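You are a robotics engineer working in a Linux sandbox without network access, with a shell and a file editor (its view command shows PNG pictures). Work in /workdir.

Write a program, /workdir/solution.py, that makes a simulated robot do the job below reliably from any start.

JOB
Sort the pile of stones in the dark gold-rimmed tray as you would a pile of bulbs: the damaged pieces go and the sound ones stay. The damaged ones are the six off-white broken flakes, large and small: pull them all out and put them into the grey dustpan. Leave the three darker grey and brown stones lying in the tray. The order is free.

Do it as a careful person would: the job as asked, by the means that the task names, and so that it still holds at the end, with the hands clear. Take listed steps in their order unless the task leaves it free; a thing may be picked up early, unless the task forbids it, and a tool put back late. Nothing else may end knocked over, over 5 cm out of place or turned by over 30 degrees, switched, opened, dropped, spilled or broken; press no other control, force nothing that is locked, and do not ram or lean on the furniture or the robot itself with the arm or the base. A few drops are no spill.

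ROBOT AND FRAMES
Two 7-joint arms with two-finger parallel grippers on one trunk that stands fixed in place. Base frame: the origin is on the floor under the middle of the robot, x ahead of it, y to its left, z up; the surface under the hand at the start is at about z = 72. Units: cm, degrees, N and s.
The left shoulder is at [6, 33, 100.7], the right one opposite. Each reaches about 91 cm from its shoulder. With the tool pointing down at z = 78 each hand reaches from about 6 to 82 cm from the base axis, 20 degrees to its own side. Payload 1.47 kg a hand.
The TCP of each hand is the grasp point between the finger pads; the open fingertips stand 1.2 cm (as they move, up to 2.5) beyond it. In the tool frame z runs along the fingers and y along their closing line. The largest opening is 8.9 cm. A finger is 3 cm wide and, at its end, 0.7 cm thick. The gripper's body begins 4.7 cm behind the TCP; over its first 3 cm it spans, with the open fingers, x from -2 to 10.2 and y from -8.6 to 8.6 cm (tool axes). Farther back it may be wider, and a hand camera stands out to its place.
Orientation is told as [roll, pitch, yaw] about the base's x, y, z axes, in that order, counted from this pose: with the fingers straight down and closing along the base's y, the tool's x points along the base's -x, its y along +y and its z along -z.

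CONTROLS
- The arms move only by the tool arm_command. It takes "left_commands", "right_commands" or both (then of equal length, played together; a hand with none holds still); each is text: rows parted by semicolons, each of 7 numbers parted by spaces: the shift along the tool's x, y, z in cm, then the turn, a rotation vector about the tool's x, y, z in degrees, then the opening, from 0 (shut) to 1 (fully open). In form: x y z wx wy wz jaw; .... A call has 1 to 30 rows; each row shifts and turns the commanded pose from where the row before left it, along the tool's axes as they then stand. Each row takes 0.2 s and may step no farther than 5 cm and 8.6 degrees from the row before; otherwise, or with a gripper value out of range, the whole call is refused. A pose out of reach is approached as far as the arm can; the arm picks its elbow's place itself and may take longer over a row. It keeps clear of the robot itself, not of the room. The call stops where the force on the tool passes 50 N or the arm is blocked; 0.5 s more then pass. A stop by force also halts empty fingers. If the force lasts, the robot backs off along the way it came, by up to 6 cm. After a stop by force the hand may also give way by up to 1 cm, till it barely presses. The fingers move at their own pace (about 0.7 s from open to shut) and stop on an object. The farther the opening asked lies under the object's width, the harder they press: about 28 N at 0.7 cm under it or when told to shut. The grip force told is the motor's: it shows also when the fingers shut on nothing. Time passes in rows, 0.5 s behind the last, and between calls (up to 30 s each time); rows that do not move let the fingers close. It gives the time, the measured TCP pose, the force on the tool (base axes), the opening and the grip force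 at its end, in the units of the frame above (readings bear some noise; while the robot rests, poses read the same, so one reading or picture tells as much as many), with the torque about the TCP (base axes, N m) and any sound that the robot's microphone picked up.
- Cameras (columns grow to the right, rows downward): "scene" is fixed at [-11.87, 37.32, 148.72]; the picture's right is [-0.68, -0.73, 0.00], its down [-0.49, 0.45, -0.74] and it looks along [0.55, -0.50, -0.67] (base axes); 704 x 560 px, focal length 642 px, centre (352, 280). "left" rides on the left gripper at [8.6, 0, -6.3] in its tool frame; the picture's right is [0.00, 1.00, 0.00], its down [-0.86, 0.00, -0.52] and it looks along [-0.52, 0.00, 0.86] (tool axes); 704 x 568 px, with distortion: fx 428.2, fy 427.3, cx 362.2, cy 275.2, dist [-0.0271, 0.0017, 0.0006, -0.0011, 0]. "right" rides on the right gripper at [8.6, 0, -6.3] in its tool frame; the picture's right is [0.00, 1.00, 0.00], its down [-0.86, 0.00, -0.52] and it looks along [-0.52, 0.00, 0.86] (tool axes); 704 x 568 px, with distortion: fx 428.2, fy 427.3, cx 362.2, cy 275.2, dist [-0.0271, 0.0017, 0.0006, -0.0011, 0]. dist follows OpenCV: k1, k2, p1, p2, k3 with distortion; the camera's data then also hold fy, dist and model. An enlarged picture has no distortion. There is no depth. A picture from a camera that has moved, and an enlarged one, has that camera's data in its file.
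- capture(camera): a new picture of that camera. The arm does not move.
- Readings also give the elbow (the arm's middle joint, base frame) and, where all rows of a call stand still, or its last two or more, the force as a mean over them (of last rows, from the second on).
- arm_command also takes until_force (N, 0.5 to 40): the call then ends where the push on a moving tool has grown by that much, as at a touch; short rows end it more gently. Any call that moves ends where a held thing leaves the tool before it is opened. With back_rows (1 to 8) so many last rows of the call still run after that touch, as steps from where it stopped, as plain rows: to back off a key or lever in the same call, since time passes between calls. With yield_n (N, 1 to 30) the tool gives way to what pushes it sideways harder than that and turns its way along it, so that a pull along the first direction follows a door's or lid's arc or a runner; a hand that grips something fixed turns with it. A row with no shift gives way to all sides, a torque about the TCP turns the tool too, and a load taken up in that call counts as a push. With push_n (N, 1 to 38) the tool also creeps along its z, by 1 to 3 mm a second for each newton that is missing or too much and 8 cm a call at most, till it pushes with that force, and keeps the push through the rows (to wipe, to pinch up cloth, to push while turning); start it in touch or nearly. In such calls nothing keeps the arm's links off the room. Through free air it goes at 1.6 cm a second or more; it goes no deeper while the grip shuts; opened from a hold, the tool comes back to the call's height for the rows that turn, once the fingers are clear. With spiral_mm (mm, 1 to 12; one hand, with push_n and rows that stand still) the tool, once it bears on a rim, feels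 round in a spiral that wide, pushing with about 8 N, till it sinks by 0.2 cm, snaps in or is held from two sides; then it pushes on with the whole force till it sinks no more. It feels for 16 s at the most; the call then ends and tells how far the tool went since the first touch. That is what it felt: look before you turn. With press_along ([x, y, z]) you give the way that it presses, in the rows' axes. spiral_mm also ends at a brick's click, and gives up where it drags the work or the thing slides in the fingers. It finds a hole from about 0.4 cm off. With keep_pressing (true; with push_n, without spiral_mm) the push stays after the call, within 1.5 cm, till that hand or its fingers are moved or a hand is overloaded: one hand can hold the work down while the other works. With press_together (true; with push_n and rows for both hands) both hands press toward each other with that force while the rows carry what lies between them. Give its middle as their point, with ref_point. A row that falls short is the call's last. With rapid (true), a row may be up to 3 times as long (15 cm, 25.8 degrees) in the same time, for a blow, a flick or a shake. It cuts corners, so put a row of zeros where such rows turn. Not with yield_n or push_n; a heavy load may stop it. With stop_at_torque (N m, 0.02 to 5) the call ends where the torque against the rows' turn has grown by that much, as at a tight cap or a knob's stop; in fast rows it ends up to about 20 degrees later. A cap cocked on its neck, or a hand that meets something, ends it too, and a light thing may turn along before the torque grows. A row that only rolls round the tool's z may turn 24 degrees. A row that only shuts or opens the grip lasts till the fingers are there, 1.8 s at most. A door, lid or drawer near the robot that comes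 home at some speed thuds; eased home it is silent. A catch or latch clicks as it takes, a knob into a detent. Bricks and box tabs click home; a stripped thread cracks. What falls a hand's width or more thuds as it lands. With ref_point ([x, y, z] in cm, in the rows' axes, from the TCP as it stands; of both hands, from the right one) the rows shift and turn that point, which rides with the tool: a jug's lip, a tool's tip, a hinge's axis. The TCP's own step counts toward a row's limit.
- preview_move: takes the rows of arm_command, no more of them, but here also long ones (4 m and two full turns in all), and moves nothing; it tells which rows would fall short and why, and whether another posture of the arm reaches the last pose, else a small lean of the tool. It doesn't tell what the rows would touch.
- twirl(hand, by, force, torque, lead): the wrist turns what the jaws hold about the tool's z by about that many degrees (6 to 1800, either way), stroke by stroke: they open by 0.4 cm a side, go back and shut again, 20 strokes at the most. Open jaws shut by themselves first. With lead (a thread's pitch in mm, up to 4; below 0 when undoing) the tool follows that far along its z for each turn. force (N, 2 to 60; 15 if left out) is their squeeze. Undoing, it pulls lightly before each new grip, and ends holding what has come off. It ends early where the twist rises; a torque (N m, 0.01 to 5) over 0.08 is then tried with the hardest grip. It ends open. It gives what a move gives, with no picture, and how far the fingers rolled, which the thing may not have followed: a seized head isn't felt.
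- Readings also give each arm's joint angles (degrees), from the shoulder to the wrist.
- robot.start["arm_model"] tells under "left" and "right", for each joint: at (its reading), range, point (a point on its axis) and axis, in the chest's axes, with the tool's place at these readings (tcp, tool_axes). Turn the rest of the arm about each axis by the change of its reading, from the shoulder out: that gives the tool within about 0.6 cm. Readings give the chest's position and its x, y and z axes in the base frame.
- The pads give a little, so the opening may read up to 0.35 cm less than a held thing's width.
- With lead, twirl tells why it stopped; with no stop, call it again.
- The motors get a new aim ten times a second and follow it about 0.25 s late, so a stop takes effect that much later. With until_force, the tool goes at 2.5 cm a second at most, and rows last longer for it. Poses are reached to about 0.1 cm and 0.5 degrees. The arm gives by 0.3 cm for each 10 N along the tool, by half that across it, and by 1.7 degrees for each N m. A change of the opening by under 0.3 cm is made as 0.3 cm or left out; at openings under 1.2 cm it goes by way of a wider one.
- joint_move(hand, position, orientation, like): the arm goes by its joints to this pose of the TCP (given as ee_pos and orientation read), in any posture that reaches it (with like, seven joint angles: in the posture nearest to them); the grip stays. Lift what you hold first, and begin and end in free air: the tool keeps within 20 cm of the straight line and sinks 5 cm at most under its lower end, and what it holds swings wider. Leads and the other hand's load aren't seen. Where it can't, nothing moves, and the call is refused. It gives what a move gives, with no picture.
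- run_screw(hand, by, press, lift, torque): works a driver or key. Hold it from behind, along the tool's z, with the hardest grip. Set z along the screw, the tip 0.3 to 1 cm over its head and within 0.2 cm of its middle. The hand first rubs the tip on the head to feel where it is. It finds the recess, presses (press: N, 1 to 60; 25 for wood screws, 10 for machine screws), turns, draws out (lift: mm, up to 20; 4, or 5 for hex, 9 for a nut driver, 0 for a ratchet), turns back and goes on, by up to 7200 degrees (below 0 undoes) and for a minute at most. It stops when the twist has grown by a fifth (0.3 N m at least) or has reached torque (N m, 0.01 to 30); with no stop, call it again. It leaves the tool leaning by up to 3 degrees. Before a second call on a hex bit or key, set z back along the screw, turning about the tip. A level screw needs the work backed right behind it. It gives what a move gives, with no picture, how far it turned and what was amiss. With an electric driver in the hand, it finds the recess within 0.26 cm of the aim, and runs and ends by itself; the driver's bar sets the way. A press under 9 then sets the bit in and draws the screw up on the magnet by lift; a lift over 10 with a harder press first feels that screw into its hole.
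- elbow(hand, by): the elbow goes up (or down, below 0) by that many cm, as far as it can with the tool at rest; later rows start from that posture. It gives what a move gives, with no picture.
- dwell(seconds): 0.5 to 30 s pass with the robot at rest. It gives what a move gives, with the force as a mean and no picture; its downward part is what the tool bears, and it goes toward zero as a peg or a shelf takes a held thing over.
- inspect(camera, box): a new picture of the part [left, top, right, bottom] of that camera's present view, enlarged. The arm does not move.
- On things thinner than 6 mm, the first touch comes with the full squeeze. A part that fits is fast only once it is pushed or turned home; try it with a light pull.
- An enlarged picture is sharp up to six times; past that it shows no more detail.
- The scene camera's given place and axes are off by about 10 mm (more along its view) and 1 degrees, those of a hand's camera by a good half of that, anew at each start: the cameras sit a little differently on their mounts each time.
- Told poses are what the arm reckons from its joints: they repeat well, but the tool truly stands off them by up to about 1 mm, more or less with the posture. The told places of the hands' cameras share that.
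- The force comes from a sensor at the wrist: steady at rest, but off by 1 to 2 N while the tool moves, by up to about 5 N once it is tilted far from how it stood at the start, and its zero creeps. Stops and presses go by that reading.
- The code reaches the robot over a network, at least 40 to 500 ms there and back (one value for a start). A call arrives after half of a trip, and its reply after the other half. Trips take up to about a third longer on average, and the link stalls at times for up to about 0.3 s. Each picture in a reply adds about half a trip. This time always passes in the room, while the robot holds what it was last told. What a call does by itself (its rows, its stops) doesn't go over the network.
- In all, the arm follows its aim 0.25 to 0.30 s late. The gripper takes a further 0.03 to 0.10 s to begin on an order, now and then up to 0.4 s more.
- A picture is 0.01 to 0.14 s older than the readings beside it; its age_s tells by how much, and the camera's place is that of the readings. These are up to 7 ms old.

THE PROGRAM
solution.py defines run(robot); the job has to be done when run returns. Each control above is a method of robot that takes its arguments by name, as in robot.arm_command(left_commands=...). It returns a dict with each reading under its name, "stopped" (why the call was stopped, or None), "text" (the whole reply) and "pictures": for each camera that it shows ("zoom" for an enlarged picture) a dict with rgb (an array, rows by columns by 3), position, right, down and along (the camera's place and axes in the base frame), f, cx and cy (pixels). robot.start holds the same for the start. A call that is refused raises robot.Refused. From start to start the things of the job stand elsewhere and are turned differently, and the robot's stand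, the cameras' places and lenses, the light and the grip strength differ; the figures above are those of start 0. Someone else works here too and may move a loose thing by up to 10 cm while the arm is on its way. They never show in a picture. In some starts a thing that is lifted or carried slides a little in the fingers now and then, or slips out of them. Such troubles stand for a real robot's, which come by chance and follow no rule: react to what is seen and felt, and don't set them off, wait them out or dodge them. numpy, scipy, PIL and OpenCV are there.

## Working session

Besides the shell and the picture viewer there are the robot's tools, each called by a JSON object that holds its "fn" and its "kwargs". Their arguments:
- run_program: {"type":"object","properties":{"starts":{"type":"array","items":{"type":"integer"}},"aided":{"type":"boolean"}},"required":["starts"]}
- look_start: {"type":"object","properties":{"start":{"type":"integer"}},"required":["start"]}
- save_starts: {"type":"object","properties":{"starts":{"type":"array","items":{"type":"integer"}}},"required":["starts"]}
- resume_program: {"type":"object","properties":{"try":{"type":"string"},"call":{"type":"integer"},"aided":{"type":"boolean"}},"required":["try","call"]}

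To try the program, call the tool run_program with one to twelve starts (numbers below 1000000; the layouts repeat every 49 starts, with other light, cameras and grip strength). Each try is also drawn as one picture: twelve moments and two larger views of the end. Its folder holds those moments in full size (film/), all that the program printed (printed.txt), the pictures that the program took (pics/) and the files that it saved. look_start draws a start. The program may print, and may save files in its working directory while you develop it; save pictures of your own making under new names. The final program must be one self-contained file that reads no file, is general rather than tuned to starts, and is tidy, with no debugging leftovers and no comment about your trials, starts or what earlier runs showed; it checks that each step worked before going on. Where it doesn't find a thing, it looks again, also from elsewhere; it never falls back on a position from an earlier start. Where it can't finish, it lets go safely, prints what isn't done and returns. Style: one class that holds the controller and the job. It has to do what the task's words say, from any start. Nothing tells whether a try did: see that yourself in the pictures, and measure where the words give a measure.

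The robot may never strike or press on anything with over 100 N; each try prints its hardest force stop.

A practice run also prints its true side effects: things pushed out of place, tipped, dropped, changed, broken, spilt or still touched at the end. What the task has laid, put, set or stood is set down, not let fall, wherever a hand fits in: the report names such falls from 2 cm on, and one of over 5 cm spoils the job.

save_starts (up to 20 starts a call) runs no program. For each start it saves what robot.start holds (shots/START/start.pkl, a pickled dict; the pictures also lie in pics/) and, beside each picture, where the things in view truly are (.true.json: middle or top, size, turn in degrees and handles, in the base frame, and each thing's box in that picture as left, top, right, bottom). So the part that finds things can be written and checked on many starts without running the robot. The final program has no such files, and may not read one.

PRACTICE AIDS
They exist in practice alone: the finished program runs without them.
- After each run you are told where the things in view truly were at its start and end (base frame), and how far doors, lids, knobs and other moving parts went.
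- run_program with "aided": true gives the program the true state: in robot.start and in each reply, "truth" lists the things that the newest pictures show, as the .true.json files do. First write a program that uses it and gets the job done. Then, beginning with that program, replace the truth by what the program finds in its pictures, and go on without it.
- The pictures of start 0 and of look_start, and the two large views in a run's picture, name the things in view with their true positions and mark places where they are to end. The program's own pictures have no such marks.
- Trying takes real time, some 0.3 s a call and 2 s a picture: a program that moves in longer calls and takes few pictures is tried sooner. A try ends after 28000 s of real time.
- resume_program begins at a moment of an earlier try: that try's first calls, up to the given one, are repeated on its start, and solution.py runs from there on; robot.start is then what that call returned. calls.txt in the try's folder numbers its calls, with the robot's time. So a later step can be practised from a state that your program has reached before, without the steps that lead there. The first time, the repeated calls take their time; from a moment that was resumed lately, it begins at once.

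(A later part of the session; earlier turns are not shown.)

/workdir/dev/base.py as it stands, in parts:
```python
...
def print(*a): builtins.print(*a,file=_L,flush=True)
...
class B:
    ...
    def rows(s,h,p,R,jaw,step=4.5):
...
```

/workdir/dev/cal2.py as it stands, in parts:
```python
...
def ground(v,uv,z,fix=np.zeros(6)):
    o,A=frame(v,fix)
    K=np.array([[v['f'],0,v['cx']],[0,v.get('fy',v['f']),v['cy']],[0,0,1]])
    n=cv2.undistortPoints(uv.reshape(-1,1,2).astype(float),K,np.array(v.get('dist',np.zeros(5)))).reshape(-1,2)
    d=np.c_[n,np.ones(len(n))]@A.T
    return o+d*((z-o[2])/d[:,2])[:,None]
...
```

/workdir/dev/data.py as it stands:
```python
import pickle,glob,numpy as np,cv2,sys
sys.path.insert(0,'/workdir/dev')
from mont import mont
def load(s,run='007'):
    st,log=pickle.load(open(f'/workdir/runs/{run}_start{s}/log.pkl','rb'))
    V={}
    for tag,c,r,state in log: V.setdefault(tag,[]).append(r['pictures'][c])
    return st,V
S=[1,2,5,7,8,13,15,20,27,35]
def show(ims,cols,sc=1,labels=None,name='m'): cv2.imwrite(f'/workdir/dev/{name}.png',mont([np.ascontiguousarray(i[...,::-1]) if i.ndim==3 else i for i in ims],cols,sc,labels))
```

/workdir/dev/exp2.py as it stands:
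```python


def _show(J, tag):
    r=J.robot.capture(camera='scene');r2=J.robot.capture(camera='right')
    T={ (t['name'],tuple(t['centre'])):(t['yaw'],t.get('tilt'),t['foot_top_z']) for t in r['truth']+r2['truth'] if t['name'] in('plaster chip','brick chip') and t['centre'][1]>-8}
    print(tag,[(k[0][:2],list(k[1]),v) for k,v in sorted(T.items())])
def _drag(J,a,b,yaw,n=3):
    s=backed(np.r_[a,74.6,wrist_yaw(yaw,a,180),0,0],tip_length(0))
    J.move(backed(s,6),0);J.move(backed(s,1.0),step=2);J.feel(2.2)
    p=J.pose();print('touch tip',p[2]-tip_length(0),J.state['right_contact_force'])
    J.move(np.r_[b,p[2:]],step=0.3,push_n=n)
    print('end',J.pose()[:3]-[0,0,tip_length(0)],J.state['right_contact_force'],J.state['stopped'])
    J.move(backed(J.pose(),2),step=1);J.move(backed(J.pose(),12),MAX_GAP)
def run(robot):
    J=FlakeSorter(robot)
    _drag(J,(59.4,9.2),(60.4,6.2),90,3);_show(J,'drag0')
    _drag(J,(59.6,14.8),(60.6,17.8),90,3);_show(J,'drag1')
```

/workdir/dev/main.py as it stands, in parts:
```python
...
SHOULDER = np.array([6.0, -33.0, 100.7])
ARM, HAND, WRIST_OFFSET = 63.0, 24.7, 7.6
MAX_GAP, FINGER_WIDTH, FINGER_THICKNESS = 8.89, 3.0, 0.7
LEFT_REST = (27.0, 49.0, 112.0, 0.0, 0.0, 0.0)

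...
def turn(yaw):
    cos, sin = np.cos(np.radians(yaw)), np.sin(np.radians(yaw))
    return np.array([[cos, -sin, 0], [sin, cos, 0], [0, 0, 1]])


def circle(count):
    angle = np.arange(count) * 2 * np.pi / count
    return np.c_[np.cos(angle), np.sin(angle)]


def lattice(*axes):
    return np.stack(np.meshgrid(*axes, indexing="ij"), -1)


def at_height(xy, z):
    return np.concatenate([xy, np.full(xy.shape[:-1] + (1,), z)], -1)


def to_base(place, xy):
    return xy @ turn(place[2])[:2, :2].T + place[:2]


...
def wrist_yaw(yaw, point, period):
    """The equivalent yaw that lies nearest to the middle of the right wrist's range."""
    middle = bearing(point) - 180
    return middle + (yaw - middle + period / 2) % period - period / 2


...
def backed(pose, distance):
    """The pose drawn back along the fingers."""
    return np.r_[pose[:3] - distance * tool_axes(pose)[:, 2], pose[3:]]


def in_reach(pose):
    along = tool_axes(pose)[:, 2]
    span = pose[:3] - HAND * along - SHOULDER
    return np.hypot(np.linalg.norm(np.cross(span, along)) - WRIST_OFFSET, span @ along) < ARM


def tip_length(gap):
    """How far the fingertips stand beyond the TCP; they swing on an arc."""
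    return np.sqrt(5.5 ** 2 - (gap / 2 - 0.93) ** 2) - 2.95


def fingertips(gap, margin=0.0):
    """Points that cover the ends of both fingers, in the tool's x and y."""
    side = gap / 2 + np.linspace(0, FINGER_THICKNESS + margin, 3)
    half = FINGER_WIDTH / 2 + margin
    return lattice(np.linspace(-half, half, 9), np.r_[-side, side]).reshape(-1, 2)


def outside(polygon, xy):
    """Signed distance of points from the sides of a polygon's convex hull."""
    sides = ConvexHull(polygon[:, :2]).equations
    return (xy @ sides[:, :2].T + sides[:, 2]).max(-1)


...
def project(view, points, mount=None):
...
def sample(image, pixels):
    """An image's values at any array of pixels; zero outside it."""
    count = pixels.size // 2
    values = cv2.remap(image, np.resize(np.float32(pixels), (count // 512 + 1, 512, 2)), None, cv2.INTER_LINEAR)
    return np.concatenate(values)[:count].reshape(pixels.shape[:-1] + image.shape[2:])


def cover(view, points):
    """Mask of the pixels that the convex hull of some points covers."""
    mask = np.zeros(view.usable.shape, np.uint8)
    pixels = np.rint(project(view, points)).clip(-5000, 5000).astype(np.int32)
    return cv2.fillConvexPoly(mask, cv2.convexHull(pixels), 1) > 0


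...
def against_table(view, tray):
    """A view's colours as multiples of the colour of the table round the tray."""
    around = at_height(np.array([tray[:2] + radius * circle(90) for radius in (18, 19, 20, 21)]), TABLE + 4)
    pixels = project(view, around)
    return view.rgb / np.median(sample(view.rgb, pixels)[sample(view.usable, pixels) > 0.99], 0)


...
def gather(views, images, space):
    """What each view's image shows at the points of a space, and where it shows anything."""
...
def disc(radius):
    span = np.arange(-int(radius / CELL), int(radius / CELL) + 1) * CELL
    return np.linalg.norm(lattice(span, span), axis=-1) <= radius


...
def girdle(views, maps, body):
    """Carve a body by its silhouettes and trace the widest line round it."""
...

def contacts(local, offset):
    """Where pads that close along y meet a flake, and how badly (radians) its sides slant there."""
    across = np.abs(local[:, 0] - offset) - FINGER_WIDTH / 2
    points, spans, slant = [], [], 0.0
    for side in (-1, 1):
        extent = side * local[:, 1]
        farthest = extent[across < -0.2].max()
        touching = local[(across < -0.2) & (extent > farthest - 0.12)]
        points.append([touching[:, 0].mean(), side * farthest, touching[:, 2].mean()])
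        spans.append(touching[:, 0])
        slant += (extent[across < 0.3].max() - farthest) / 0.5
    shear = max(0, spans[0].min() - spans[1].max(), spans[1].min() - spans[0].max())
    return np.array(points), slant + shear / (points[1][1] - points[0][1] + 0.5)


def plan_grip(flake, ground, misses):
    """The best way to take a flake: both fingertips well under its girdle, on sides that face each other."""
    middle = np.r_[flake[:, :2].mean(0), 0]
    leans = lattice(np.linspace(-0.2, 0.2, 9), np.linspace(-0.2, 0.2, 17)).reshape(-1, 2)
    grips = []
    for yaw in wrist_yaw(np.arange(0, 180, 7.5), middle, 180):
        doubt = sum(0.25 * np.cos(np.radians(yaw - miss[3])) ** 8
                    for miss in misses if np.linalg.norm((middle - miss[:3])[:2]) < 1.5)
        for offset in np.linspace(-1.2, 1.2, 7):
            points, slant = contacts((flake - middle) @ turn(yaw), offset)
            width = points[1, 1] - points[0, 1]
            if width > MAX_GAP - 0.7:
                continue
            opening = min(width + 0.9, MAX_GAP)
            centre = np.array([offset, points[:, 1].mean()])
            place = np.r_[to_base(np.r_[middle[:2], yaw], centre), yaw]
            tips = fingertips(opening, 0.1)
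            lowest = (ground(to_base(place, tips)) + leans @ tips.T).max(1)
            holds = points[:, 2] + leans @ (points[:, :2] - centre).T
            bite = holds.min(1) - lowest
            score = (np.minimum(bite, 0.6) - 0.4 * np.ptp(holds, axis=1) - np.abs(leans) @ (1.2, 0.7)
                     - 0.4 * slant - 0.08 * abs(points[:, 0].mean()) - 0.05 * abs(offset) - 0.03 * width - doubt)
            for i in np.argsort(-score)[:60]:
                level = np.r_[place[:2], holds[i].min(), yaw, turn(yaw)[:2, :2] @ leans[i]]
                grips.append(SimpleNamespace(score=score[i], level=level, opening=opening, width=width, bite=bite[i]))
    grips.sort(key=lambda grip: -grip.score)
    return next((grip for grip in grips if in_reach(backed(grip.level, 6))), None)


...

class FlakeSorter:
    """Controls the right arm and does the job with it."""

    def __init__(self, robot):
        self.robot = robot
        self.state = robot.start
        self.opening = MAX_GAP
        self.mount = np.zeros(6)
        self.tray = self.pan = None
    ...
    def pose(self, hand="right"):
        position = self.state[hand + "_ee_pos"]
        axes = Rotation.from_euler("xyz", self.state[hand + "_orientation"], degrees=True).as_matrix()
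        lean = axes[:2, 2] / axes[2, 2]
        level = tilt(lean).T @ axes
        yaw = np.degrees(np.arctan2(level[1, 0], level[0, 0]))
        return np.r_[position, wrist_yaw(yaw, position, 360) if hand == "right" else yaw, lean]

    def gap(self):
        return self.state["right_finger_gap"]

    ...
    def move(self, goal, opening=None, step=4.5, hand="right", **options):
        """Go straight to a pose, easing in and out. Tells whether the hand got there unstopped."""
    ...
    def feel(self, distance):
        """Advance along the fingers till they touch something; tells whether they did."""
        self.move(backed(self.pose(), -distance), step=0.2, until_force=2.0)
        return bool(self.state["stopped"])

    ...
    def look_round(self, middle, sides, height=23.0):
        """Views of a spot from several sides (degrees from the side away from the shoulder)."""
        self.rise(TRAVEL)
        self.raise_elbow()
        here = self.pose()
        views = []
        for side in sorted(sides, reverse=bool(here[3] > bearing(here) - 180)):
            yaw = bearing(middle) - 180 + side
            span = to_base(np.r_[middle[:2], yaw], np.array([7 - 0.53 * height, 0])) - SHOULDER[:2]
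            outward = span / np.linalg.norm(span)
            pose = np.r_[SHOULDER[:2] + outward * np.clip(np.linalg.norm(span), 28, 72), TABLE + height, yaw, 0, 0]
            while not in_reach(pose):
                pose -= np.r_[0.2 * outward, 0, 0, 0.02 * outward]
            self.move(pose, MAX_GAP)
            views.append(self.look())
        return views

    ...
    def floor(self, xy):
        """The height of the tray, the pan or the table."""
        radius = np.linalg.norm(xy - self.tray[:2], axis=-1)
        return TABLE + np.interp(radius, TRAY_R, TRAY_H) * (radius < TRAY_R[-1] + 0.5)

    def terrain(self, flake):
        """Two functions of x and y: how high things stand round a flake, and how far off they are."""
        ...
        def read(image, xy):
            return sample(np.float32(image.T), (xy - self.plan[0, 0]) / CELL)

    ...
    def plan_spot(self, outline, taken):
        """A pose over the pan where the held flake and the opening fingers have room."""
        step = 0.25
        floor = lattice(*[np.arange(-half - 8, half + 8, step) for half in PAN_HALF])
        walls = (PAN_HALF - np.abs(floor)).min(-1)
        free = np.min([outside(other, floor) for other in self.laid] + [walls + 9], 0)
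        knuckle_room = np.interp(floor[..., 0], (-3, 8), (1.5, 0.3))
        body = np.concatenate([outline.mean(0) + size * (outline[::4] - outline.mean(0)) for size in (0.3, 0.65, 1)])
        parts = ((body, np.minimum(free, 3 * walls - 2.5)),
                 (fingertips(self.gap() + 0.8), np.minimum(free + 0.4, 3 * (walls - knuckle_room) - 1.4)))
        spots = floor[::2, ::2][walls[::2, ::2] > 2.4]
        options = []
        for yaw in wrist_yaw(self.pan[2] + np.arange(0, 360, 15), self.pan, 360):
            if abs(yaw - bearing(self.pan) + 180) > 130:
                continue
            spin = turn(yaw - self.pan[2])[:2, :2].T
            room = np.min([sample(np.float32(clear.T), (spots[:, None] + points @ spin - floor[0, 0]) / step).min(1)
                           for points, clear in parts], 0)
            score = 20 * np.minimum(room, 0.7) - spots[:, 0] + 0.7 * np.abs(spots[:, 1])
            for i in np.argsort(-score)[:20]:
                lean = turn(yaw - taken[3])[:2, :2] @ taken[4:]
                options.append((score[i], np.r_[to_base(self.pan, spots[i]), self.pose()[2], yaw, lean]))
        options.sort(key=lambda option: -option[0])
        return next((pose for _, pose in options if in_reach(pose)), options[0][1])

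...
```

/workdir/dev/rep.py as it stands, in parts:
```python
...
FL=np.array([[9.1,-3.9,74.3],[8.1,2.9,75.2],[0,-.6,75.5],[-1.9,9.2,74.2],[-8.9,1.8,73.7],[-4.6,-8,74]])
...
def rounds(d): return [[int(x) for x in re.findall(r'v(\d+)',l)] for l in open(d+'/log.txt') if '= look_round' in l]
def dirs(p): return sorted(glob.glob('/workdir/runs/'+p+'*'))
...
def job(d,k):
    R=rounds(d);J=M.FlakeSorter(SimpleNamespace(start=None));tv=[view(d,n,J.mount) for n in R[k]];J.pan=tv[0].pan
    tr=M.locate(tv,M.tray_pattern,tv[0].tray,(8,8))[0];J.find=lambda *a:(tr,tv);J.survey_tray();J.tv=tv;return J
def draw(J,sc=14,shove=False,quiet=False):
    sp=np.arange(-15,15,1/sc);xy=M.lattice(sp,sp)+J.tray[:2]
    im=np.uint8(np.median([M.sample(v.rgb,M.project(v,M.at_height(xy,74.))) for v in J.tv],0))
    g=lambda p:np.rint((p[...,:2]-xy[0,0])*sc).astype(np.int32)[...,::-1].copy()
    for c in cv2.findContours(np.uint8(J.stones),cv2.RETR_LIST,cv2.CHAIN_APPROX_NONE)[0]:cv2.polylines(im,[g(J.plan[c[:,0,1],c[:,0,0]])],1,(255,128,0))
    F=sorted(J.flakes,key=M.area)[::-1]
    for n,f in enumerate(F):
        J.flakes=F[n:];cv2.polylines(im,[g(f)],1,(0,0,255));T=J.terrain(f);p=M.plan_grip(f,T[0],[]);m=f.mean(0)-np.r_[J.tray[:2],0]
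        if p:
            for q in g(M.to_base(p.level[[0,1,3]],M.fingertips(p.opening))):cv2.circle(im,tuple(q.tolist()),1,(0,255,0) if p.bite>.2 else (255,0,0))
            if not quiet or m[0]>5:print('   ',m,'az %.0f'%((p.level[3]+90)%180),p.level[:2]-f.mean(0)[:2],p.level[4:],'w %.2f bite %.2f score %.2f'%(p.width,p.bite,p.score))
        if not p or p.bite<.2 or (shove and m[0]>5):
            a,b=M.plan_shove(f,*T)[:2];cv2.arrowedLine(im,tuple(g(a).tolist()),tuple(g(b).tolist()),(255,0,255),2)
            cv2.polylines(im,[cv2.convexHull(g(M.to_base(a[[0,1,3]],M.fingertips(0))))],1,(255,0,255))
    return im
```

```bash
cd /workdir && python - <<'E'
s=open('dev/exp2.py').read()
s=s[:s.index("def run(robot)")]+'''def _rake(J,a,head,gap,L=1.6,n=3):
    d=turn(head)[:2,0];a=np.array(a)+d*gap/2
    s=backed(np.r_[a,74.8,wrist_yaw(head+90,a,180),-0.15*d],tip_length(gap))
    J.move(backed(s,6),gap);J.move(backed(s,1.0),step=2);J.feel(2.2)
    def tip():
        p=J.pose();q=backed(p,-tip_length(J.gap()))[:3];return (q-np.r_[d,0.15]*J.gap()/2).round(2),J.state['right_contact_force']
    print('touch tip',*tip())
    for k in range(4):
        p=J.pose();J.move(p+np.r_[d*L/4,0,0,0,0],step=0.06,push_n=n);print('  ',*tip(),J.state['stopped'])
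    J.move(backed(J.pose(),2),step=1);J.move(backed(J.pose(),12),MAX_GAP)
def run(robot):
    J=FlakeSorter(robot)
    _rake(J,(58.6,14.8),0,3.2,2.0);_show(J,'rake1')
    _rake(J,(58.1,9.2),-15,3.6,2.0);_show(J,'rake0')
'''
open('dev/exp2.py','w').write(s)
E
cat dev/main.py dev/exp2.py > solution.py
```

```text
(no output)
```

{"fn": "resume_program", "kwargs": {"try": "010_start103", "call": 109, "aided": true}}

```text
start 103: the program ran to its end; ended at 284 s after 22 calls; force stops 0; side effects: none; picture: runs/014_start103/film.png
truly, at the start (base frame, cm): plaster chip middle [59.1, 9.1, 74.3], turned -99.0 degrees; dustpan middle [54.6, -25.3, 75.2], turned -43.0 degrees; plaster chip middle [58.1, 15.9, 75.2], turned -90.0 degrees; plaster chip middle [50.0, 12.4, 75.5], turned -93.0 degrees; plaster chip middle [48.1, 22.2, 74.2], turned 0.0 degrees; plaster chip middle [41.1, 14.8, 73.7], turned -90.0 degrees; plaster chip middle [45.4, 5.0, 74.0], turned -30.0 degrees; stone middle [50.2, 14.9, 74.1], turned 0.0 degrees; plain tray middle [50.0, 13.0, 74.1], turned -90.0 degrees; stone middle [49.8, 10.5, 73.9], turned 0.0 degrees; brick chip middle [57.4, 13.9, 74.0], turned -90.0 degrees
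truly, at the end (base frame, cm): plaster chip middle [60.7, 8.9, 74.0], turned -94.0 degrees; dustpan middle [54.6, -25.3, 75.2], turned -43.0 degrees; plaster chip middle [61.6, 15.2, 74.0], turned -89.0 degrees; plaster chip middle [59.7, -20.8, 73.0], turned 100.0 degrees; plaster chip middle [50.8, -29.3, 73.3], turned 120.0 degrees; plaster chip middle [64.3, -23.8, 73.0], turned 87.0 degrees; plaster chip middle [54.1, -35.9, 73.2], turned -52.0 degrees; brick chip middle [55.6, 12.3, 73.9], turned -91.0 degrees; stone middle [49.8, 10.5, 73.9], turned 0.0 degrees; plain tray middle [50.0, 13.0, 74.1], turned -90.0 degrees; stone middle [49.9, 14.9, 74.1], turned 1.0 degrees; denim rag middle [91.6, 21.1, 107.4], its own corners [[74.4, 25.3, 107.5], [88.3, 5.6, 106.8], [107.4, 18.6, 107.4], [97.2, 39.0, 107.5]], 100% lying open; work stool middle [93.2, 27.2, 89.7], turned -62.0 degrees; knotted plastic bag middle [38.4, 64.5, 74.0]
touch tip [58.72 14.81 74.09] [0.3, 0.4, 0.0]
   [59.21 14.87 73.58] [-1.0, 0.6, 2.7] None
   [59.8  14.88 73.47] [-1.3, 1.2, 2.2] None
   [60.23 14.85 73.32] [-1.2, 1.5, 1.6] None
   [60.6  14.83 73.37] [-2.7, 1.0, 2.1] None
rake1 [('br', [55.6, 12.3, 73.9], (-91.0, 0, [73.1, 74.7])), ('pl', [59.1, 9.2, 73.8], (-102.0, 4, [73.0, 74.6])), ('pl', [61.6, 15.3, 74.0], (-89.0, 9, [73.3, 74.8]))]
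touch tip [58.18  9.23 74.05] [0.4, -0.1, -0.3]
   [58.68  9.11 73.75] [-0.8, 0.9, 1.5] None
   [59.12  8.96 73.68] [-0.9, 1.6, 2.3] None
   [59.59  8.84 73.55] [-0.4, 1.7, 2.5] None
   [59.94  8.73 73.42] [-2.2, 0.2, 2.2] None
rake0 [('br', [55.6, 12.3, 73.9], (-91.0, 0, [73.1, 74.7])), ('pl', [60.7, 8.9, 74.0], (-94.0, 11, [73.0, 75.0])), ('pl', [61.6, 15.2, 74.0], (-89.0, 9, [73.3, 74.8]))]
```

```bash
cd /workdir && cp dev/main.py dev/main_v2.py && python - <<'E'
s=open('dev/main.py').read()
def rep(a,b,new):
    global s
    i=s.index(a);j=s.index(b,i);s=s[:i]+new+s[j:]
rep("def in_reach","def tip_length",'''def in_reach(position, lean):
    """Whether the right hand can be at a position with a lean (or with each of many)."""
    back = at_height(lean, 1.0)
    back /= np.linalg.norm(back, axis=-1, keepdims=True)
    span = position + HAND * back - SHOULDER
    return np.hypot(np.linalg.norm(np.cross(span, back), axis=-1) - WRIST_OFFSET, (span * back).sum(-1)) < ARM


''')
rep("def plan_grip","class FlakeSorter",'''def plan_grip(flake, ground, misses=()):
    """The best way to take a flake: across it, on sides that face each other, the tips well under its girdle."""
    middle = np.r_[flake[:, :2].mean(0), 0]
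    narrowest = np.ptp(flake[:, :2] @ circle(48).T, axis=0).min()
    leans = lattice(*[np.linspace(-0.3, 0.3, 19)] * 2).reshape(-1, 2)
    beyond = ~in_reach(flake.mean(0) + 8 * at_height(leans, 1.0), leans)
    best = SimpleNamespace(score=-9.0)
    for yaw in wrist_yaw(np.arange(0, 180, 7.5), middle, 180):
        local, slopes = (flake - middle) @ turn(yaw), leans @ turn(yaw)[:2, :2]
        for offset in np.linspace(-1.2, 1.2, 7):
            points, slant = contacts(local, offset)
            width = points[1, 1] - points[0, 1]
            cost = (0.1 * max(width - narrowest, 0) + 0.4 * slant + 0.08 * abs(points[:, 0].mean())
                    + 0.05 * abs(offset) + doubt(misses, middle, yaw))
            if width > MAX_GAP - 0.7 or FULL_BITE - cost < best.score:
                continue
            opening = min(width + 0.9, MAX_GAP)
            centre = np.array([offset, points[:, 1].mean()])
            place = np.r_[to_base(np.r_[middle[:2], yaw], centre), yaw]
            fingers = finger_points(opening, 0.1)
            lowest = (ground(to_base(place, fingers[:, :2])) - fingers[:, 2] + slopes @ fingers[:, :2].T).max(1)
            holds = points[:, 2] + slopes @ (points[:, :2] - centre).T
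            sag = holds.min(1) - (local[::4, 2] + slopes @ (local[::4, :2] - centre).T).min(1)
            bite = holds.min(1) - lowest
            score = (np.minimum(bite, FULL_BITE) - 0.4 * np.ptp(holds, axis=1) - 0.5 * np.maximum(sag - bite + 0.2, 0)
                     - np.abs(slopes) @ (1.0, 0.5) - cost - 9 * beyond)
            i = score.argmax()
            if score[i] > best.score:
                best = SimpleNamespace(score=score[i], level=np.r_[place[:2], holds[i].min(), yaw, leans[i]],
                                       opening=opening, width=width, bite=bite[i])
    return best


def plan_rake(flake, floor, ground, tried):
    """The stroke of one finger after which a flake that is hemmed in or propped up is best to take."""
    middle, edge = flake[:, :2].mean(0), flake[::3]
    best = SimpleNamespace(score=-9.0)
    for heading in range(0, 360, 15):
        yaw, ahead = wrist_yaw(heading + 90, middle, 180), turn(heading)[:2, 0]
        rear = contacts((flake - np.r_[middle, 0]) @ turn(heading - 90), 0)[0][0]
        opening = min(((edge[:, :2] - middle) @ ahead).max() - rear[1] + 0.9, MAX_GAP)
        centre = middle + (rear[1] + opening / 2) * ahead
        fingers = finger_points(opening, 0.1)
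        hind = (fingers[:, 1] < 0) & (fingers[:, 2] == 0)
        for length in (1.2, 2.0, 3.0, 4.5):
            steps = np.linspace(0, length, 10)[:, None, None] * ahead
            climb = (ground(edge[:, :2] + steps) - np.maximum(ground(edge[:, :2]), floor(edge[:, :2] + steps))).max()
            track = to_base(np.r_[centre, heading - 90], fingers[:, :2]) + steps
            heights = ground(track) - fingers[:, 2]
            slope = (heights[:, fingers[:, 1] > 0].max(1) - floor(track[:, hind]).min(1) + 0.1).max() / (opening + 1.4)
            start = np.r_[centre, heights[0, hind].max() + slope * (opening / 2 + 0.7), yaw, -slope * ahead]
            if climb > 0.6 or slope > 0.45 or heights[:, hind].max() > rear[2] + 0.8:
                break
            moved = flake[:, :2] + length * ahead
            score = (plan_grip(np.c_[moved, floor(moved) + 0.65], ground).score - 0.02 * length - 0.3 * climb
                     - 0.05 * abs(rear[0]) * length - doubt(tried, middle, yaw))
            if score > best.score and in_reach(backed(start, 8)[:3], start[4:]):
                best = SimpleNamespace(score=score, start=start, opening=opening, way=length * ahead)
    return best


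''')
rep("def contacts","def contacts",'''def doubt(failures, middle, yaw):
    """What it counts against a way of touching a flake that much the same has failed there before."""
    return sum(0.25 * np.cos(np.radians(yaw - place[2])) ** 8
               for place in failures if np.linalg.norm(middle[:2] - place[:2]) < 1.0)


''')
rep("def fingertips","def outside",'''def finger_points(gap, margin=0.0):
    """Points on the ends and the sloping backs of both fingers: the tool's x and y, and the height over the tips."""
    half, thick = FINGER_WIDTH / 2 + margin, FINGER_THICKNESS + margin
    profile = ((0, 0), (thick / 2, 0), (thick, 0), (thick + 0.9, 2.0), (thick + 1.8, 4.0))
    return np.array([(x, side * (gap / 2 + y), height)
                     for x in np.linspace(-half, half, 7) for side in (-1, 1) for y, height in profile])


''')
s=s.replace("while not in_reach(pose):","while not in_reach(pose[:3], pose[4:]):").replace("if in_reach(pose)), options","if in_reach(pose[:3], pose[4:])), options")
s=s.replace("LEFT_REST =","FULL_BITE = 0.6                           # of the fingertips under a girdle; more adds nothing\nLEFT_REST =")
open('dev/main.py','w').write(s)
r=open('dev/rep.py').read()
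r=r[:r.index("    F=sorted(J.flakes")]+'''    F=sorted(J.flakes,key=len)[::-1];keep=J.flakes
    for n,f in enumerate(F):
        J.flakes=F[n:];cv2.polylines(im,[g(f)],1,(0,0,255));T=J.terrain(f)
        if isinstance(T,tuple):T=T[0]
        t=time.time();p=M.plan_grip(f,T,[]);m=f.mean(0)-np.r_[J.tray[:2],0];e=np.linalg.norm(FL[:,:2]-m[:2],axis=1);tag=str(e.argmin()) if e.min()<.6 else '?'
        def tips(pose,o,c):
            P=M.finger_points(o);P=P[P[:,2]==0,:2]
            for q in g(M.to_base(pose[[0,1,3]],P)):cv2.circle(im,tuple(q.tolist()),1,c)
        tips(p.level,p.opening,(0,255,0) if p.score>.3 else (255,0,0))
        txt='  %s %s az %.0f %s w %.2f bite %.2f score %.2f'%(tag,m,(p.level[3]+90)%180,p.level[4:],p.width,p.bite,p.score)
        if p.score<.3:
            r=M.plan_rake(f,J.floor,T,[])
            if r.score>-9:
                cv2.arrowedLine(im,tuple(g(r.start).tolist()),tuple(g(r.start[:2]+r.way).tolist()),(255,0,255),2);tips(r.start,r.opening,(255,0,255))
                txt+=' RAKE %s %s %.2f t%.1f'%(r.way,r.start[4:],r.score,time.time()-t)
        if not quiet or tag in '01?' or p.score<.35:print(txt)
        else:print(' %s:%.2f'%(tag,p.score),end='')
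    J.flakes=keep
    return im
'''
open('dev/rep.py','w').write(r)
E
cd dev; cat > mk.py <<'E'
from rep import *
import sys,os
JJ=pickle.load(open('JJ2.pkl','rb')) if os.path.exists('JJ2.pkl') and 'fresh' not in sys.argv else {}
for a in sys.argv[1:]:
    if ':' not in a:continue
    p,ks=a.split(':')
    for d in dirs(p):
        for k in eval(ks+','):
            if k>=len(rounds(d)):continue
            J=job(d,k);del J.find
            sp=np.arange(-15,15,1/14);xy=M.lattice(sp,sp)+J.tray[:2]
            J.im=np.uint8(np.median([M.sample(v.rgb,M.project(v,M.at_height(xy,74.))) for v in J.tv],0));del J.tv
            JJ[d.split('/')[-1]+':%d'%k]=vars(J)
pickle.dump(JJ,open('JJ2.pkl','wb'))
E
sed -i 's/    im=np.uint8(np.median(\[M.sample/    im=J.im.copy() if hasattr(J,"im") else np.uint8(np.median([M.sample/' rep.py
cat > t11.py <<'E'
from rep import *
JJ=pickle.load(open('JJ2.pkl','rb'));ims=[];lab=[]
for k,v in JJ.items():
    if not re.search(sys.argv[1],k):continue
    J=M.FlakeSorter(SimpleNamespace(start=None));vars(J).update(v);print(k,end='');ims.append(draw(J,quiet=True));lab.append(k)
show(ims,4,1,lab)
E
time python mk.py fresh 010:1,2,3 009_start100:4,8 009_start103:4,8; python t11.py '010.*:1'
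```

```text
numpy/_core/fromnumeric.py:3860: RuntimeWarning: Mean of empty slice.
  return _methods._mean(a, axis=axis, dtype=dtype,
numpy/_core/_methods.py:136: RuntimeWarning: invalid value encountered in divide
  ret = um.true_divide(
Traceback (most recent call last):
  File "/workdir/dev/mk.py", line 10, in <module>
    J=job(d,k);del J.find
  File "/workdir/dev/rep.py", line 17, in job
    tr=M.locate(tv,M.tray_pattern,tv[0].tray,(8,8))[0];J.find=lambda *a:(tr,tv);J.survey_tray();J.tv=tv;return J
                                                                                ~~~~~~~~~~~~~^^
  File "/workdir/dev/main.py", line 589, in survey_tray
    self.flakes = [girdle(views, maps, body) for body in pale_bodies(views, maps, space, possible, 1.08)]
                                                         ~~~~~~~~~~~^^^^^^^^^^^^^^^^^^^^^^^^^^^^^^^^^^^^
  File "/workdir/dev/main.py", line 318, in pale_bodies
    solid = possible & np.isfinite(values[2]) & (values[0] + values[1] > 2 * level)
                                   ~~~~~~^^^
IndexError: index 2 is out of bounds for axis 0 with size 2

real	0m39.931s
user	0m37.300s
sys	0m3.263s
Traceback (most recent call last):
  File "/workdir/dev/t11.py", line 2, in <module>
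    JJ=pickle.load(open('JJ2.pkl','rb'));ims=[];lab=[]
                   ~~~~^^^^^^^^^^^^^^^^
FileNotFoundError: [Errno 2] No such file or directory: 'JJ2.pkl'
```

```bash
cd /workdir/dev; sed -i "s/if k>=len(rounds(d)):continue/if k>=len(rounds(d)) or len(rounds(d)[k])<6:continue/" mk.py; time python mk.py fresh 010:1,2,3 009_start100:4,8 009_start103:4,8; python t11.py '010.*:1'; grep -n "locate" ../runs/010_start111/log.txt | head
```

```text
010_start100:1 2:0.44  3 [-1.91  9.15 74.13] az 45 [-0.03 -0.07] w 6.34 bite 0.66 score 0.34
 4:0.41 5:0.56  1 [ 8.12  2.48 75.08] az 180 [0.13 0.  ] w 1.88 bite 0.97 score 0.49
  0 [ 8.97 -4.01 74.56] az 172 [0.1 0. ] w 2.32 bite 0.58 score 0.45
010_start103:1 2:0.53 3:0.50 4:0.43 5:0.51  1 [ 8.18  2.37 75.02] az 0 [ 0.   -0.07] w 1.99 bite 0.78 score 0.40
  0 [ 9.01 -4.11 74.43] az 45 [-0.03 -0.07] w 4.26 bite 0.85 score 0.23 RAKE [1.73 1.  ] [-0.31 -0.18] -0.15 t1.0
010_start109:1 2:0.54  3 [-1.89  9.19 74.07] az 60 [-0.07 -0.07] w 6.23 bite 0.62 score 0.20 RAKE [-0.6   1.04] [ 0.17 -0.29] 0.01 t6.5
 4:0.40 5:0.54  1 [ 8.12  2.47 75.05] az 0 [-0.07 -0.13] w 1.97 bite 0.61 score 0.07
  0 [ 8.95 -4.07 74.57] az 52 [-0.07 -0.07] w 4.29 bite 0.82 score 0.31
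010_start110:1 2:0.53 3:0.43 4:0.54 5:0.55  1 [ 8.17  2.4  75.03] az 0 [0.1 0. ] w 1.84 bite 1.07 score 0.52
  0 [ 8.97 -4.06 74.51] az 173 [0.1 0. ] w 2.38 bite 0.50 score 0.33
010_start112:1 2:0.53  3 [-1.84  9.17 74.07] az 105 [ 0.   -0.13] w 5.65 bite 0.61 score 0.24 RAKE [ 0.78 -2.9 ] [-0.03  0.1 ] 0.45 t6.0
  4 [-8.92  1.86 73.78] az 180 [0.07 0.  ] w 3.04 bite 0.44 score 0.29 RAKE [2. 0.] [-0.02 -0.  ] 0.54 t3.7
 5:0.55  1 [ 8.13  2.38 75.  ] az 180 [0.1 0. ] w 1.89 bite 0.96 score 0.52
  0 [ 8.89 -4.11 74.48] az 172 [ 0.17 -0.03] w 2.18 bite 0.60 score 0.34
4:  locate (v2) tray_pattern
5:  = locate ([45.9  7.4  0. ],0.65) cpu 0.1
9:      locate (v3) pan_pattern
10:      = locate ([ 57.  -36.  297.5],0.87) cpu 0.1
18:      locate (v6,v8) pan_pattern [ 57.  -36.  297.5] (16,16)
19:      = locate ([ 67.25 -46.   352.  ],0.64) cpu 0.1
27:      locate (v11,v13) pan_pattern [ 67.25 -46.   352.  ] (16,16)
28:      = locate ([ 57.  -37.  297.5],0.61) cpu 0.1
35:      locate (v15,v17) pan_pattern [ 57.  -37.  297.5] (16,16)
36:      = locate ([ 57.   -36.75 297.5 ],0.62) cpu 0.1
real	1m2.356s
user	1m1.891s
sys	0m4.680s
```

View /workdir/dev/m.png

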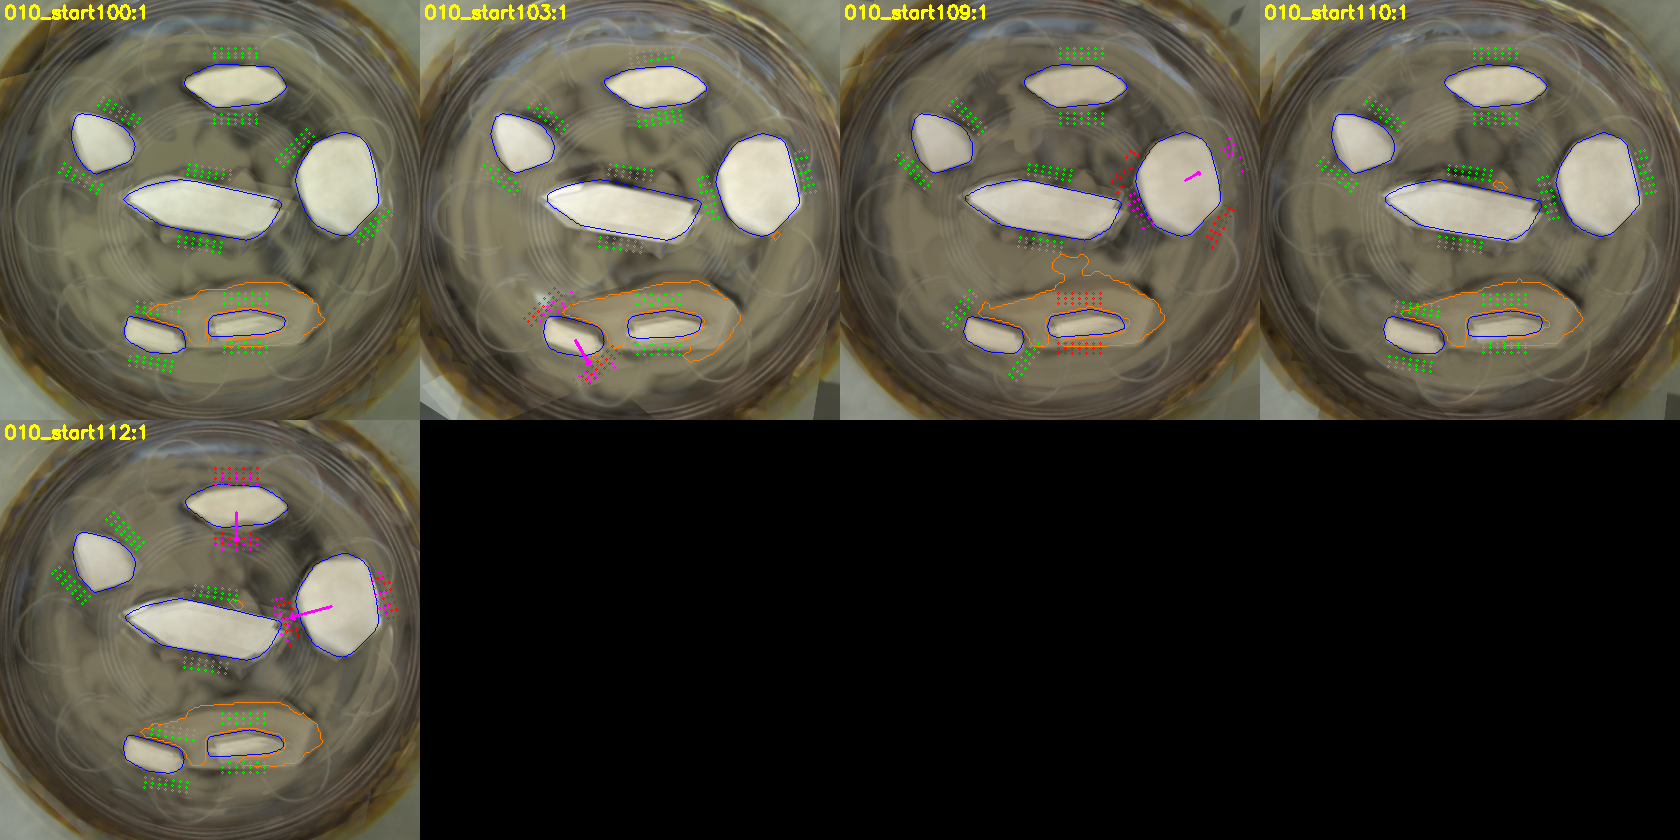

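```bash
cd /workdir/dev; cat > t12.py <<'E'
from rep import *
JJ=pickle.load(open('JJ2.pkl','rb'));rows=[]
for k,v in JJ.items():
    for f in v['flakes']:
        m=f.mean(0)-np.r_[v['tray'][:2],0];e=np.linalg.norm(FL[:,:2]-m[:2],axis=1);tag=str(e.argmin()) if e.min()<.6 else '?'
        d=f-f.mean(0);c=np.linalg.lstsq(d[:,:2],d[:,2],rcond=None)[0]
        z=[f[np.argmax(d[:,:2]@u/np.linalg.norm(d[:,:2],axis=1)),2]-73.1 for u in M.circle(8)]
        rows.append('%s %s %s slope %s z %s'%(tag,k[2:].replace('start',''),m[:2],c,np.round(z,1)))
print('\n'.join(r for r in sorted(rows) if ':1' in r or r[0] in '0?'))
E
python t12.py
```

```text
0 0_100:1 [ 8.97 -4.01] slope [-0.2   0.18] z [1.2 1.5 1.9 1.8 1.7 1.4 1.2 1. ]
0 0_100:2 [ 9.07 -3.79] slope [-0.23 -0.02] z [0.8 0.9 1.2 1.4 1.4 1.4 1.4 0.9]
0 0_103:1 [ 9.01 -4.11] slope [-0.21  0.24] z [1.  1.4 2.  1.8 1.4 1.2 1.1 0.4]
0 0_103:2 [ 8.98 -3.88] slope [-0.07 -0.03] z [0.7 0.9 0.9 1.  1.  0.9 1.2 0.8]
0 0_103:3 [ 8.99 -3.86] slope [-0.04 -0.05] z [0.8 0.9 0.8 1.  1.  0.9 1.2 0.8]
0 0_109:1 [ 8.95 -4.07] slope [-0.21  0.2 ] z [1.1 1.4 2.  1.8 1.6 1.3 1.2 1. ]
0 0_110:1 [ 8.97 -4.06] slope [-0.19  0.18] z [1.2 1.4 1.9 1.8 1.6 1.3 1.2 1. ]
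0 0_110:2 [ 8.97 -4.05] slope [-0.22  0.16] z [1.1 1.4 1.8 1.8 1.6 1.4 1.2 1. ]
0 0_111:3 [ 8.98 -3.97] slope [-0.26  0.2 ] z [1.2 1.5 1.9 1.9 1.7 1.4 1.2 1. ]
0 0_112:1 [ 8.89 -4.11] slope [-0.18  0.17] z [1.1 1.3 1.9 1.7 1.5 1.2 1.2 1. ]
0 0_112:2 [ 8.96 -4.39] slope [ 0.02 -0.03] z [0.8 0.9 0.9 0.8 0.8 0.7 1.2 0.7]
0 9_100:4 [ 9.12 -3.68] slope [-0.13  0.  ] z [0.9 1.  1.1 1.2 1.3 1.2 1.3 0.6]
1 0_100:1 [8.12 2.48] slope [-0.17 -0.05] z [1.8 1.7 2.1 2.1 2.1 2.1 2.  1.9]
1 0_103:1 [8.18 2.37] slope [-0.2  -0.04] z [1.7 1.6 2.1 2.  2.1 2.1 1.9 1.9]
1 0_109:1 [8.12 2.47] slope [-0.18 -0.07] z [1.8 1.7 2.  2.1 2.  2.1 2.1 1.9]
1 0_110:1 [8.17 2.4 ] slope [-0.15 -0.04] z [1.8 1.7 2.  2.1 2.1 2.  1.9 2. ]
1 0_112:1 [8.13 2.38] slope [-0.15 -0.05] z [1.8 1.7 1.8 2.  2.  2.  2.  1.9]
2 0_100:1 [-0.16 -0.43] slope [-0.15  0.08] z [2.5 2.4 2.5 3.4 3.4 2.3 2.2 2.6]
2 0_103:1 [-0.14 -0.36] slope [0.   0.04] z [2.4 2.2 2.6 2.4 2.4 2.2 2.2 2.5]
2 0_109:1 [-0.14 -0.39] slope [0.02 0.02] z [2.5 2.3 2.5 2.5 2.4 2.3 2.3 2.6]
2 0_110:1 [-0.13 -0.4 ] slope [-0.    0.04] z [2.4 2.3 2.5 2.5 2.4 2.2 2.  2.5]
2 0_112:1 [-0.16 -0.39] slope [-0.    0.03] z [2.4 2.2 2.4 2.4 2.4 2.2 2.1 2.4]
3 0_100:1 [-1.91  9.15] slope [0.02 0.12] z [0.7 1.4 1.5 1.3 0.5 0.8 0.6 1.3]
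3 0_103:1 [-1.84  9.15] slope [0.01 0.11] z [0.9 1.3 1.7 1.5 0.7 0.8 0.6 1.4]
3 0_109:1 [-1.89  9.19] slope [0.01 0.11] z [0.7 1.3 1.4 1.3 0.5 0.8 0.5 1.2]
3 0_110:1 [-1.85  9.17] slope [0.02 0.11] z [1.  1.3 1.5 1.4 0.6 0.7 0.5 1.3]
3 0_112:1 [-1.84  9.17] slope [0.01 0.12] z [0.6 1.3 1.5 1.3 0.5 0.7 0.6 1.2]
4 0_100:1 [-8.96  1.81] slope [0.02 0.  ] z [0.7 0.7 0.7 0.8 0.8 0.4 0.9 0.7]
4 0_103:1 [-8.84  1.78] slope [-0.11  0.03] z [0.7 0.7 0.9 1.2 1.  0.9 0.9 0.7]
4 0_109:1 [-8.92  1.78] slope [-0.02  0.03] z [0.7 0.7 0.8 0.9 0.9 0.3 0.8 0.7]
4 0_110:1 [-8.91  1.8 ] slope [-0.05  0.04] z [0.7 0.7 0.8 1.1 1.  0.5 0.8 0.7]
4 0_112:1 [-8.92  1.86] slope [-0.04  0.03] z [0.5 0.6 0.7 0.9 0.8 0.3 0.8 0.6]
5 0_100:1 [-4.8  -7.82] slope [-0.09 -0.05] z [1.3 0.9 0.6 1.2 1.6 1.3 0.7 1. ]
5 0_103:1 [-4.82 -7.82] slope [-0.11 -0.01] z [1.2 0.9 0.7 1.3 1.6 1.2 0.6 1. ]
5 0_109:1 [-4.8  -7.85] slope [-0.11 -0.01] z [1.2 0.8 0.9 1.3 1.6 1.2 0.7 1.2]
5 0_110:1 [-4.82 -7.8 ] slope [-0.12 -0.06] z [1.2 0.8 0.6 1.3 1.6 1.4 0.8 1.1]
5 0_112:1 [-4.9  -7.74] slope [-0.1  -0.05] z [1.1 0.8 0.6 1.3 1.5 1.3 0.8 1.1]
? 0_100:2 [9.11 1.96] slope [-0.25  0.01] z [1.1 1.1 1.  1.4 1.4 1.3 1.1 1. ]
? 0_103:2 [9.37 1.54] slope [-0.18 -0.01] z [0.3 0.2 0.9 0.6 0.6 0.6 0.6 0.3]
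? 0_103:3 [9.36 1.52] slope [-0.2  -0.01] z [0.3 0.2 0.8 0.7 0.7 0.7 0.5 0.4]
? 0_109:2 [ 9.51 -4.67] slope [ 0.02 -0.06] z [0.9 0.9 0.9 0.9 1.  0.9 1.3 0.8]
? 0_110:3 [ 9.66 -1.8 ] slope [-0.06  0.02] z [0.9 0.8 1.  1.  0.9 1.1 1.  0.6]
? 9_100:4 [8.82 5.3 ] slope [0.01 0.07] z [0.8 0.8 0.9 0.8 0.7 0.7 0.6 0.7]
? 9_100:8 [9.26 4.5 ] slope [-0.09  0.06] z [0.5 0.5 0.9 0.7 0.7 0.7 0.5 0.6]
? 9_103:4 [9.21 3.58] slope [-0.11 -0.02] z [0.6 0.5 0.5 0.8 0.7 0.7 0.6 0.7]
? 9_103:8 [9.42 2.76] slope [-0.11 -0.01] z [0.6 0.4 0.4 0.7 0.7 0.7 0.5 0.7]
```

```bash
cd /workdir/dev; cat > t13.py <<'E'
from rep import *
from scipy import ndimage
import os
if not os.path.exists('SP.pkl'):
  S={}
  for p,k in [('010_start100',1),('010_start103',1),('010_start109',1),('010_start110',1),('010_start111',3),('010_start112',1),('010_start100',2),('010_start103',2),('010_start110',3),('009_start100',4),('009_start103',8),('009_start101',1),('009_start102',1),('009_start106',1),('010_start112',2),('010_start109',2)]:
    J=job(dirs(p)[0],k);V=J.tv
    col=[M.against_table(v,J.tray) for v in V]
    span=np.arange(-15.5,15.5,M.CELL);space=M.lattice(J.tray[0]+span,J.tray[1]+span,M.TRAY_FLOOR+np.arange(0.3,2.2,0.2))
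    for v in V:
        for f in J.flakes:
            v.usable[cv2.dilate(np.uint8(M.cover(v,np.r_[f,f-[0,0,0.4],f.mean(0)+0.7*(f-f.mean(0))+[0,0,0.4]])),np.ones((5,5)))>0]=0
    values,seen=M.gather(V,[np.log(i+0.08) for i in col],space)
    count,seen=seen.sum(0),seen[...,None]
    error=values-(values*seen).sum(0)/np.float32(np.maximum(count,1))[...,None]
    alike=(count==len(V))&(np.ptp(error[...,1],axis=0)<0.3)
    error=(error-np.median(error[:,alike],1)[:,None,None,None])*seen
    spread=np.ptp(error[...,1],axis=0)+2*np.ptp(error[...,0]-error[...,2],axis=0)
    im=np.uint8(np.median([M.sample(v.rgb,M.project(v,M.at_height(J.plan,74.))) for v in V],0))
    S[p+':%d'%k]=(np.float16(spread),np.int8(count),im,J.flakes,J.plan,J.stones)
  pickle.dump(S,open('SP.pkl','wb'))
S=pickle.load(open('SP.pkl','rb'));ims=[]
for k,(spread,count,im,F,plan,old) in S.items():
    sp=np.float32(spread)*np.array([9,9,9,1.7,1.3,1.1,1])[count]
    m=ndimage.gaussian_filter(np.where(count>2,sp,0.5),(0.7,0.7,0)).min(2)<0.33
    inside=np.linalg.norm(plan-plan[124,124],axis=-1)<15
    matt=ndimage.binary_closing(m&inside,M.disc(0.2))
    st=ndimage.binary_dilation(ndimage.binary_opening(matt,M.disc(0.75)),iterations=8,mask=matt)
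    st=ndimage.binary_opening(st,M.disc(0.25))
    o=cv2.resize(im,None,fx=2,fy=2);mm=cv2.resize(np.uint8(matt),None,fx=2,fy=2)>0;o[mm]=o[mm]*[.8,.8,1]+[0,0,0]
    cv2.drawContours(o,cv2.findContours(cv2.resize(np.uint8(st),None,fx=2,fy=2),cv2.RETR_LIST,cv2.CHAIN_APPROX_NONE)[0],-1,(255,128,0))
    ims.append(o[130:470,50:450])
show(ims,4,1,list(S))
E
time python t13.py
```

```text
real	1m12.059s
user	1m11.704s
sys	0m5.287s
```

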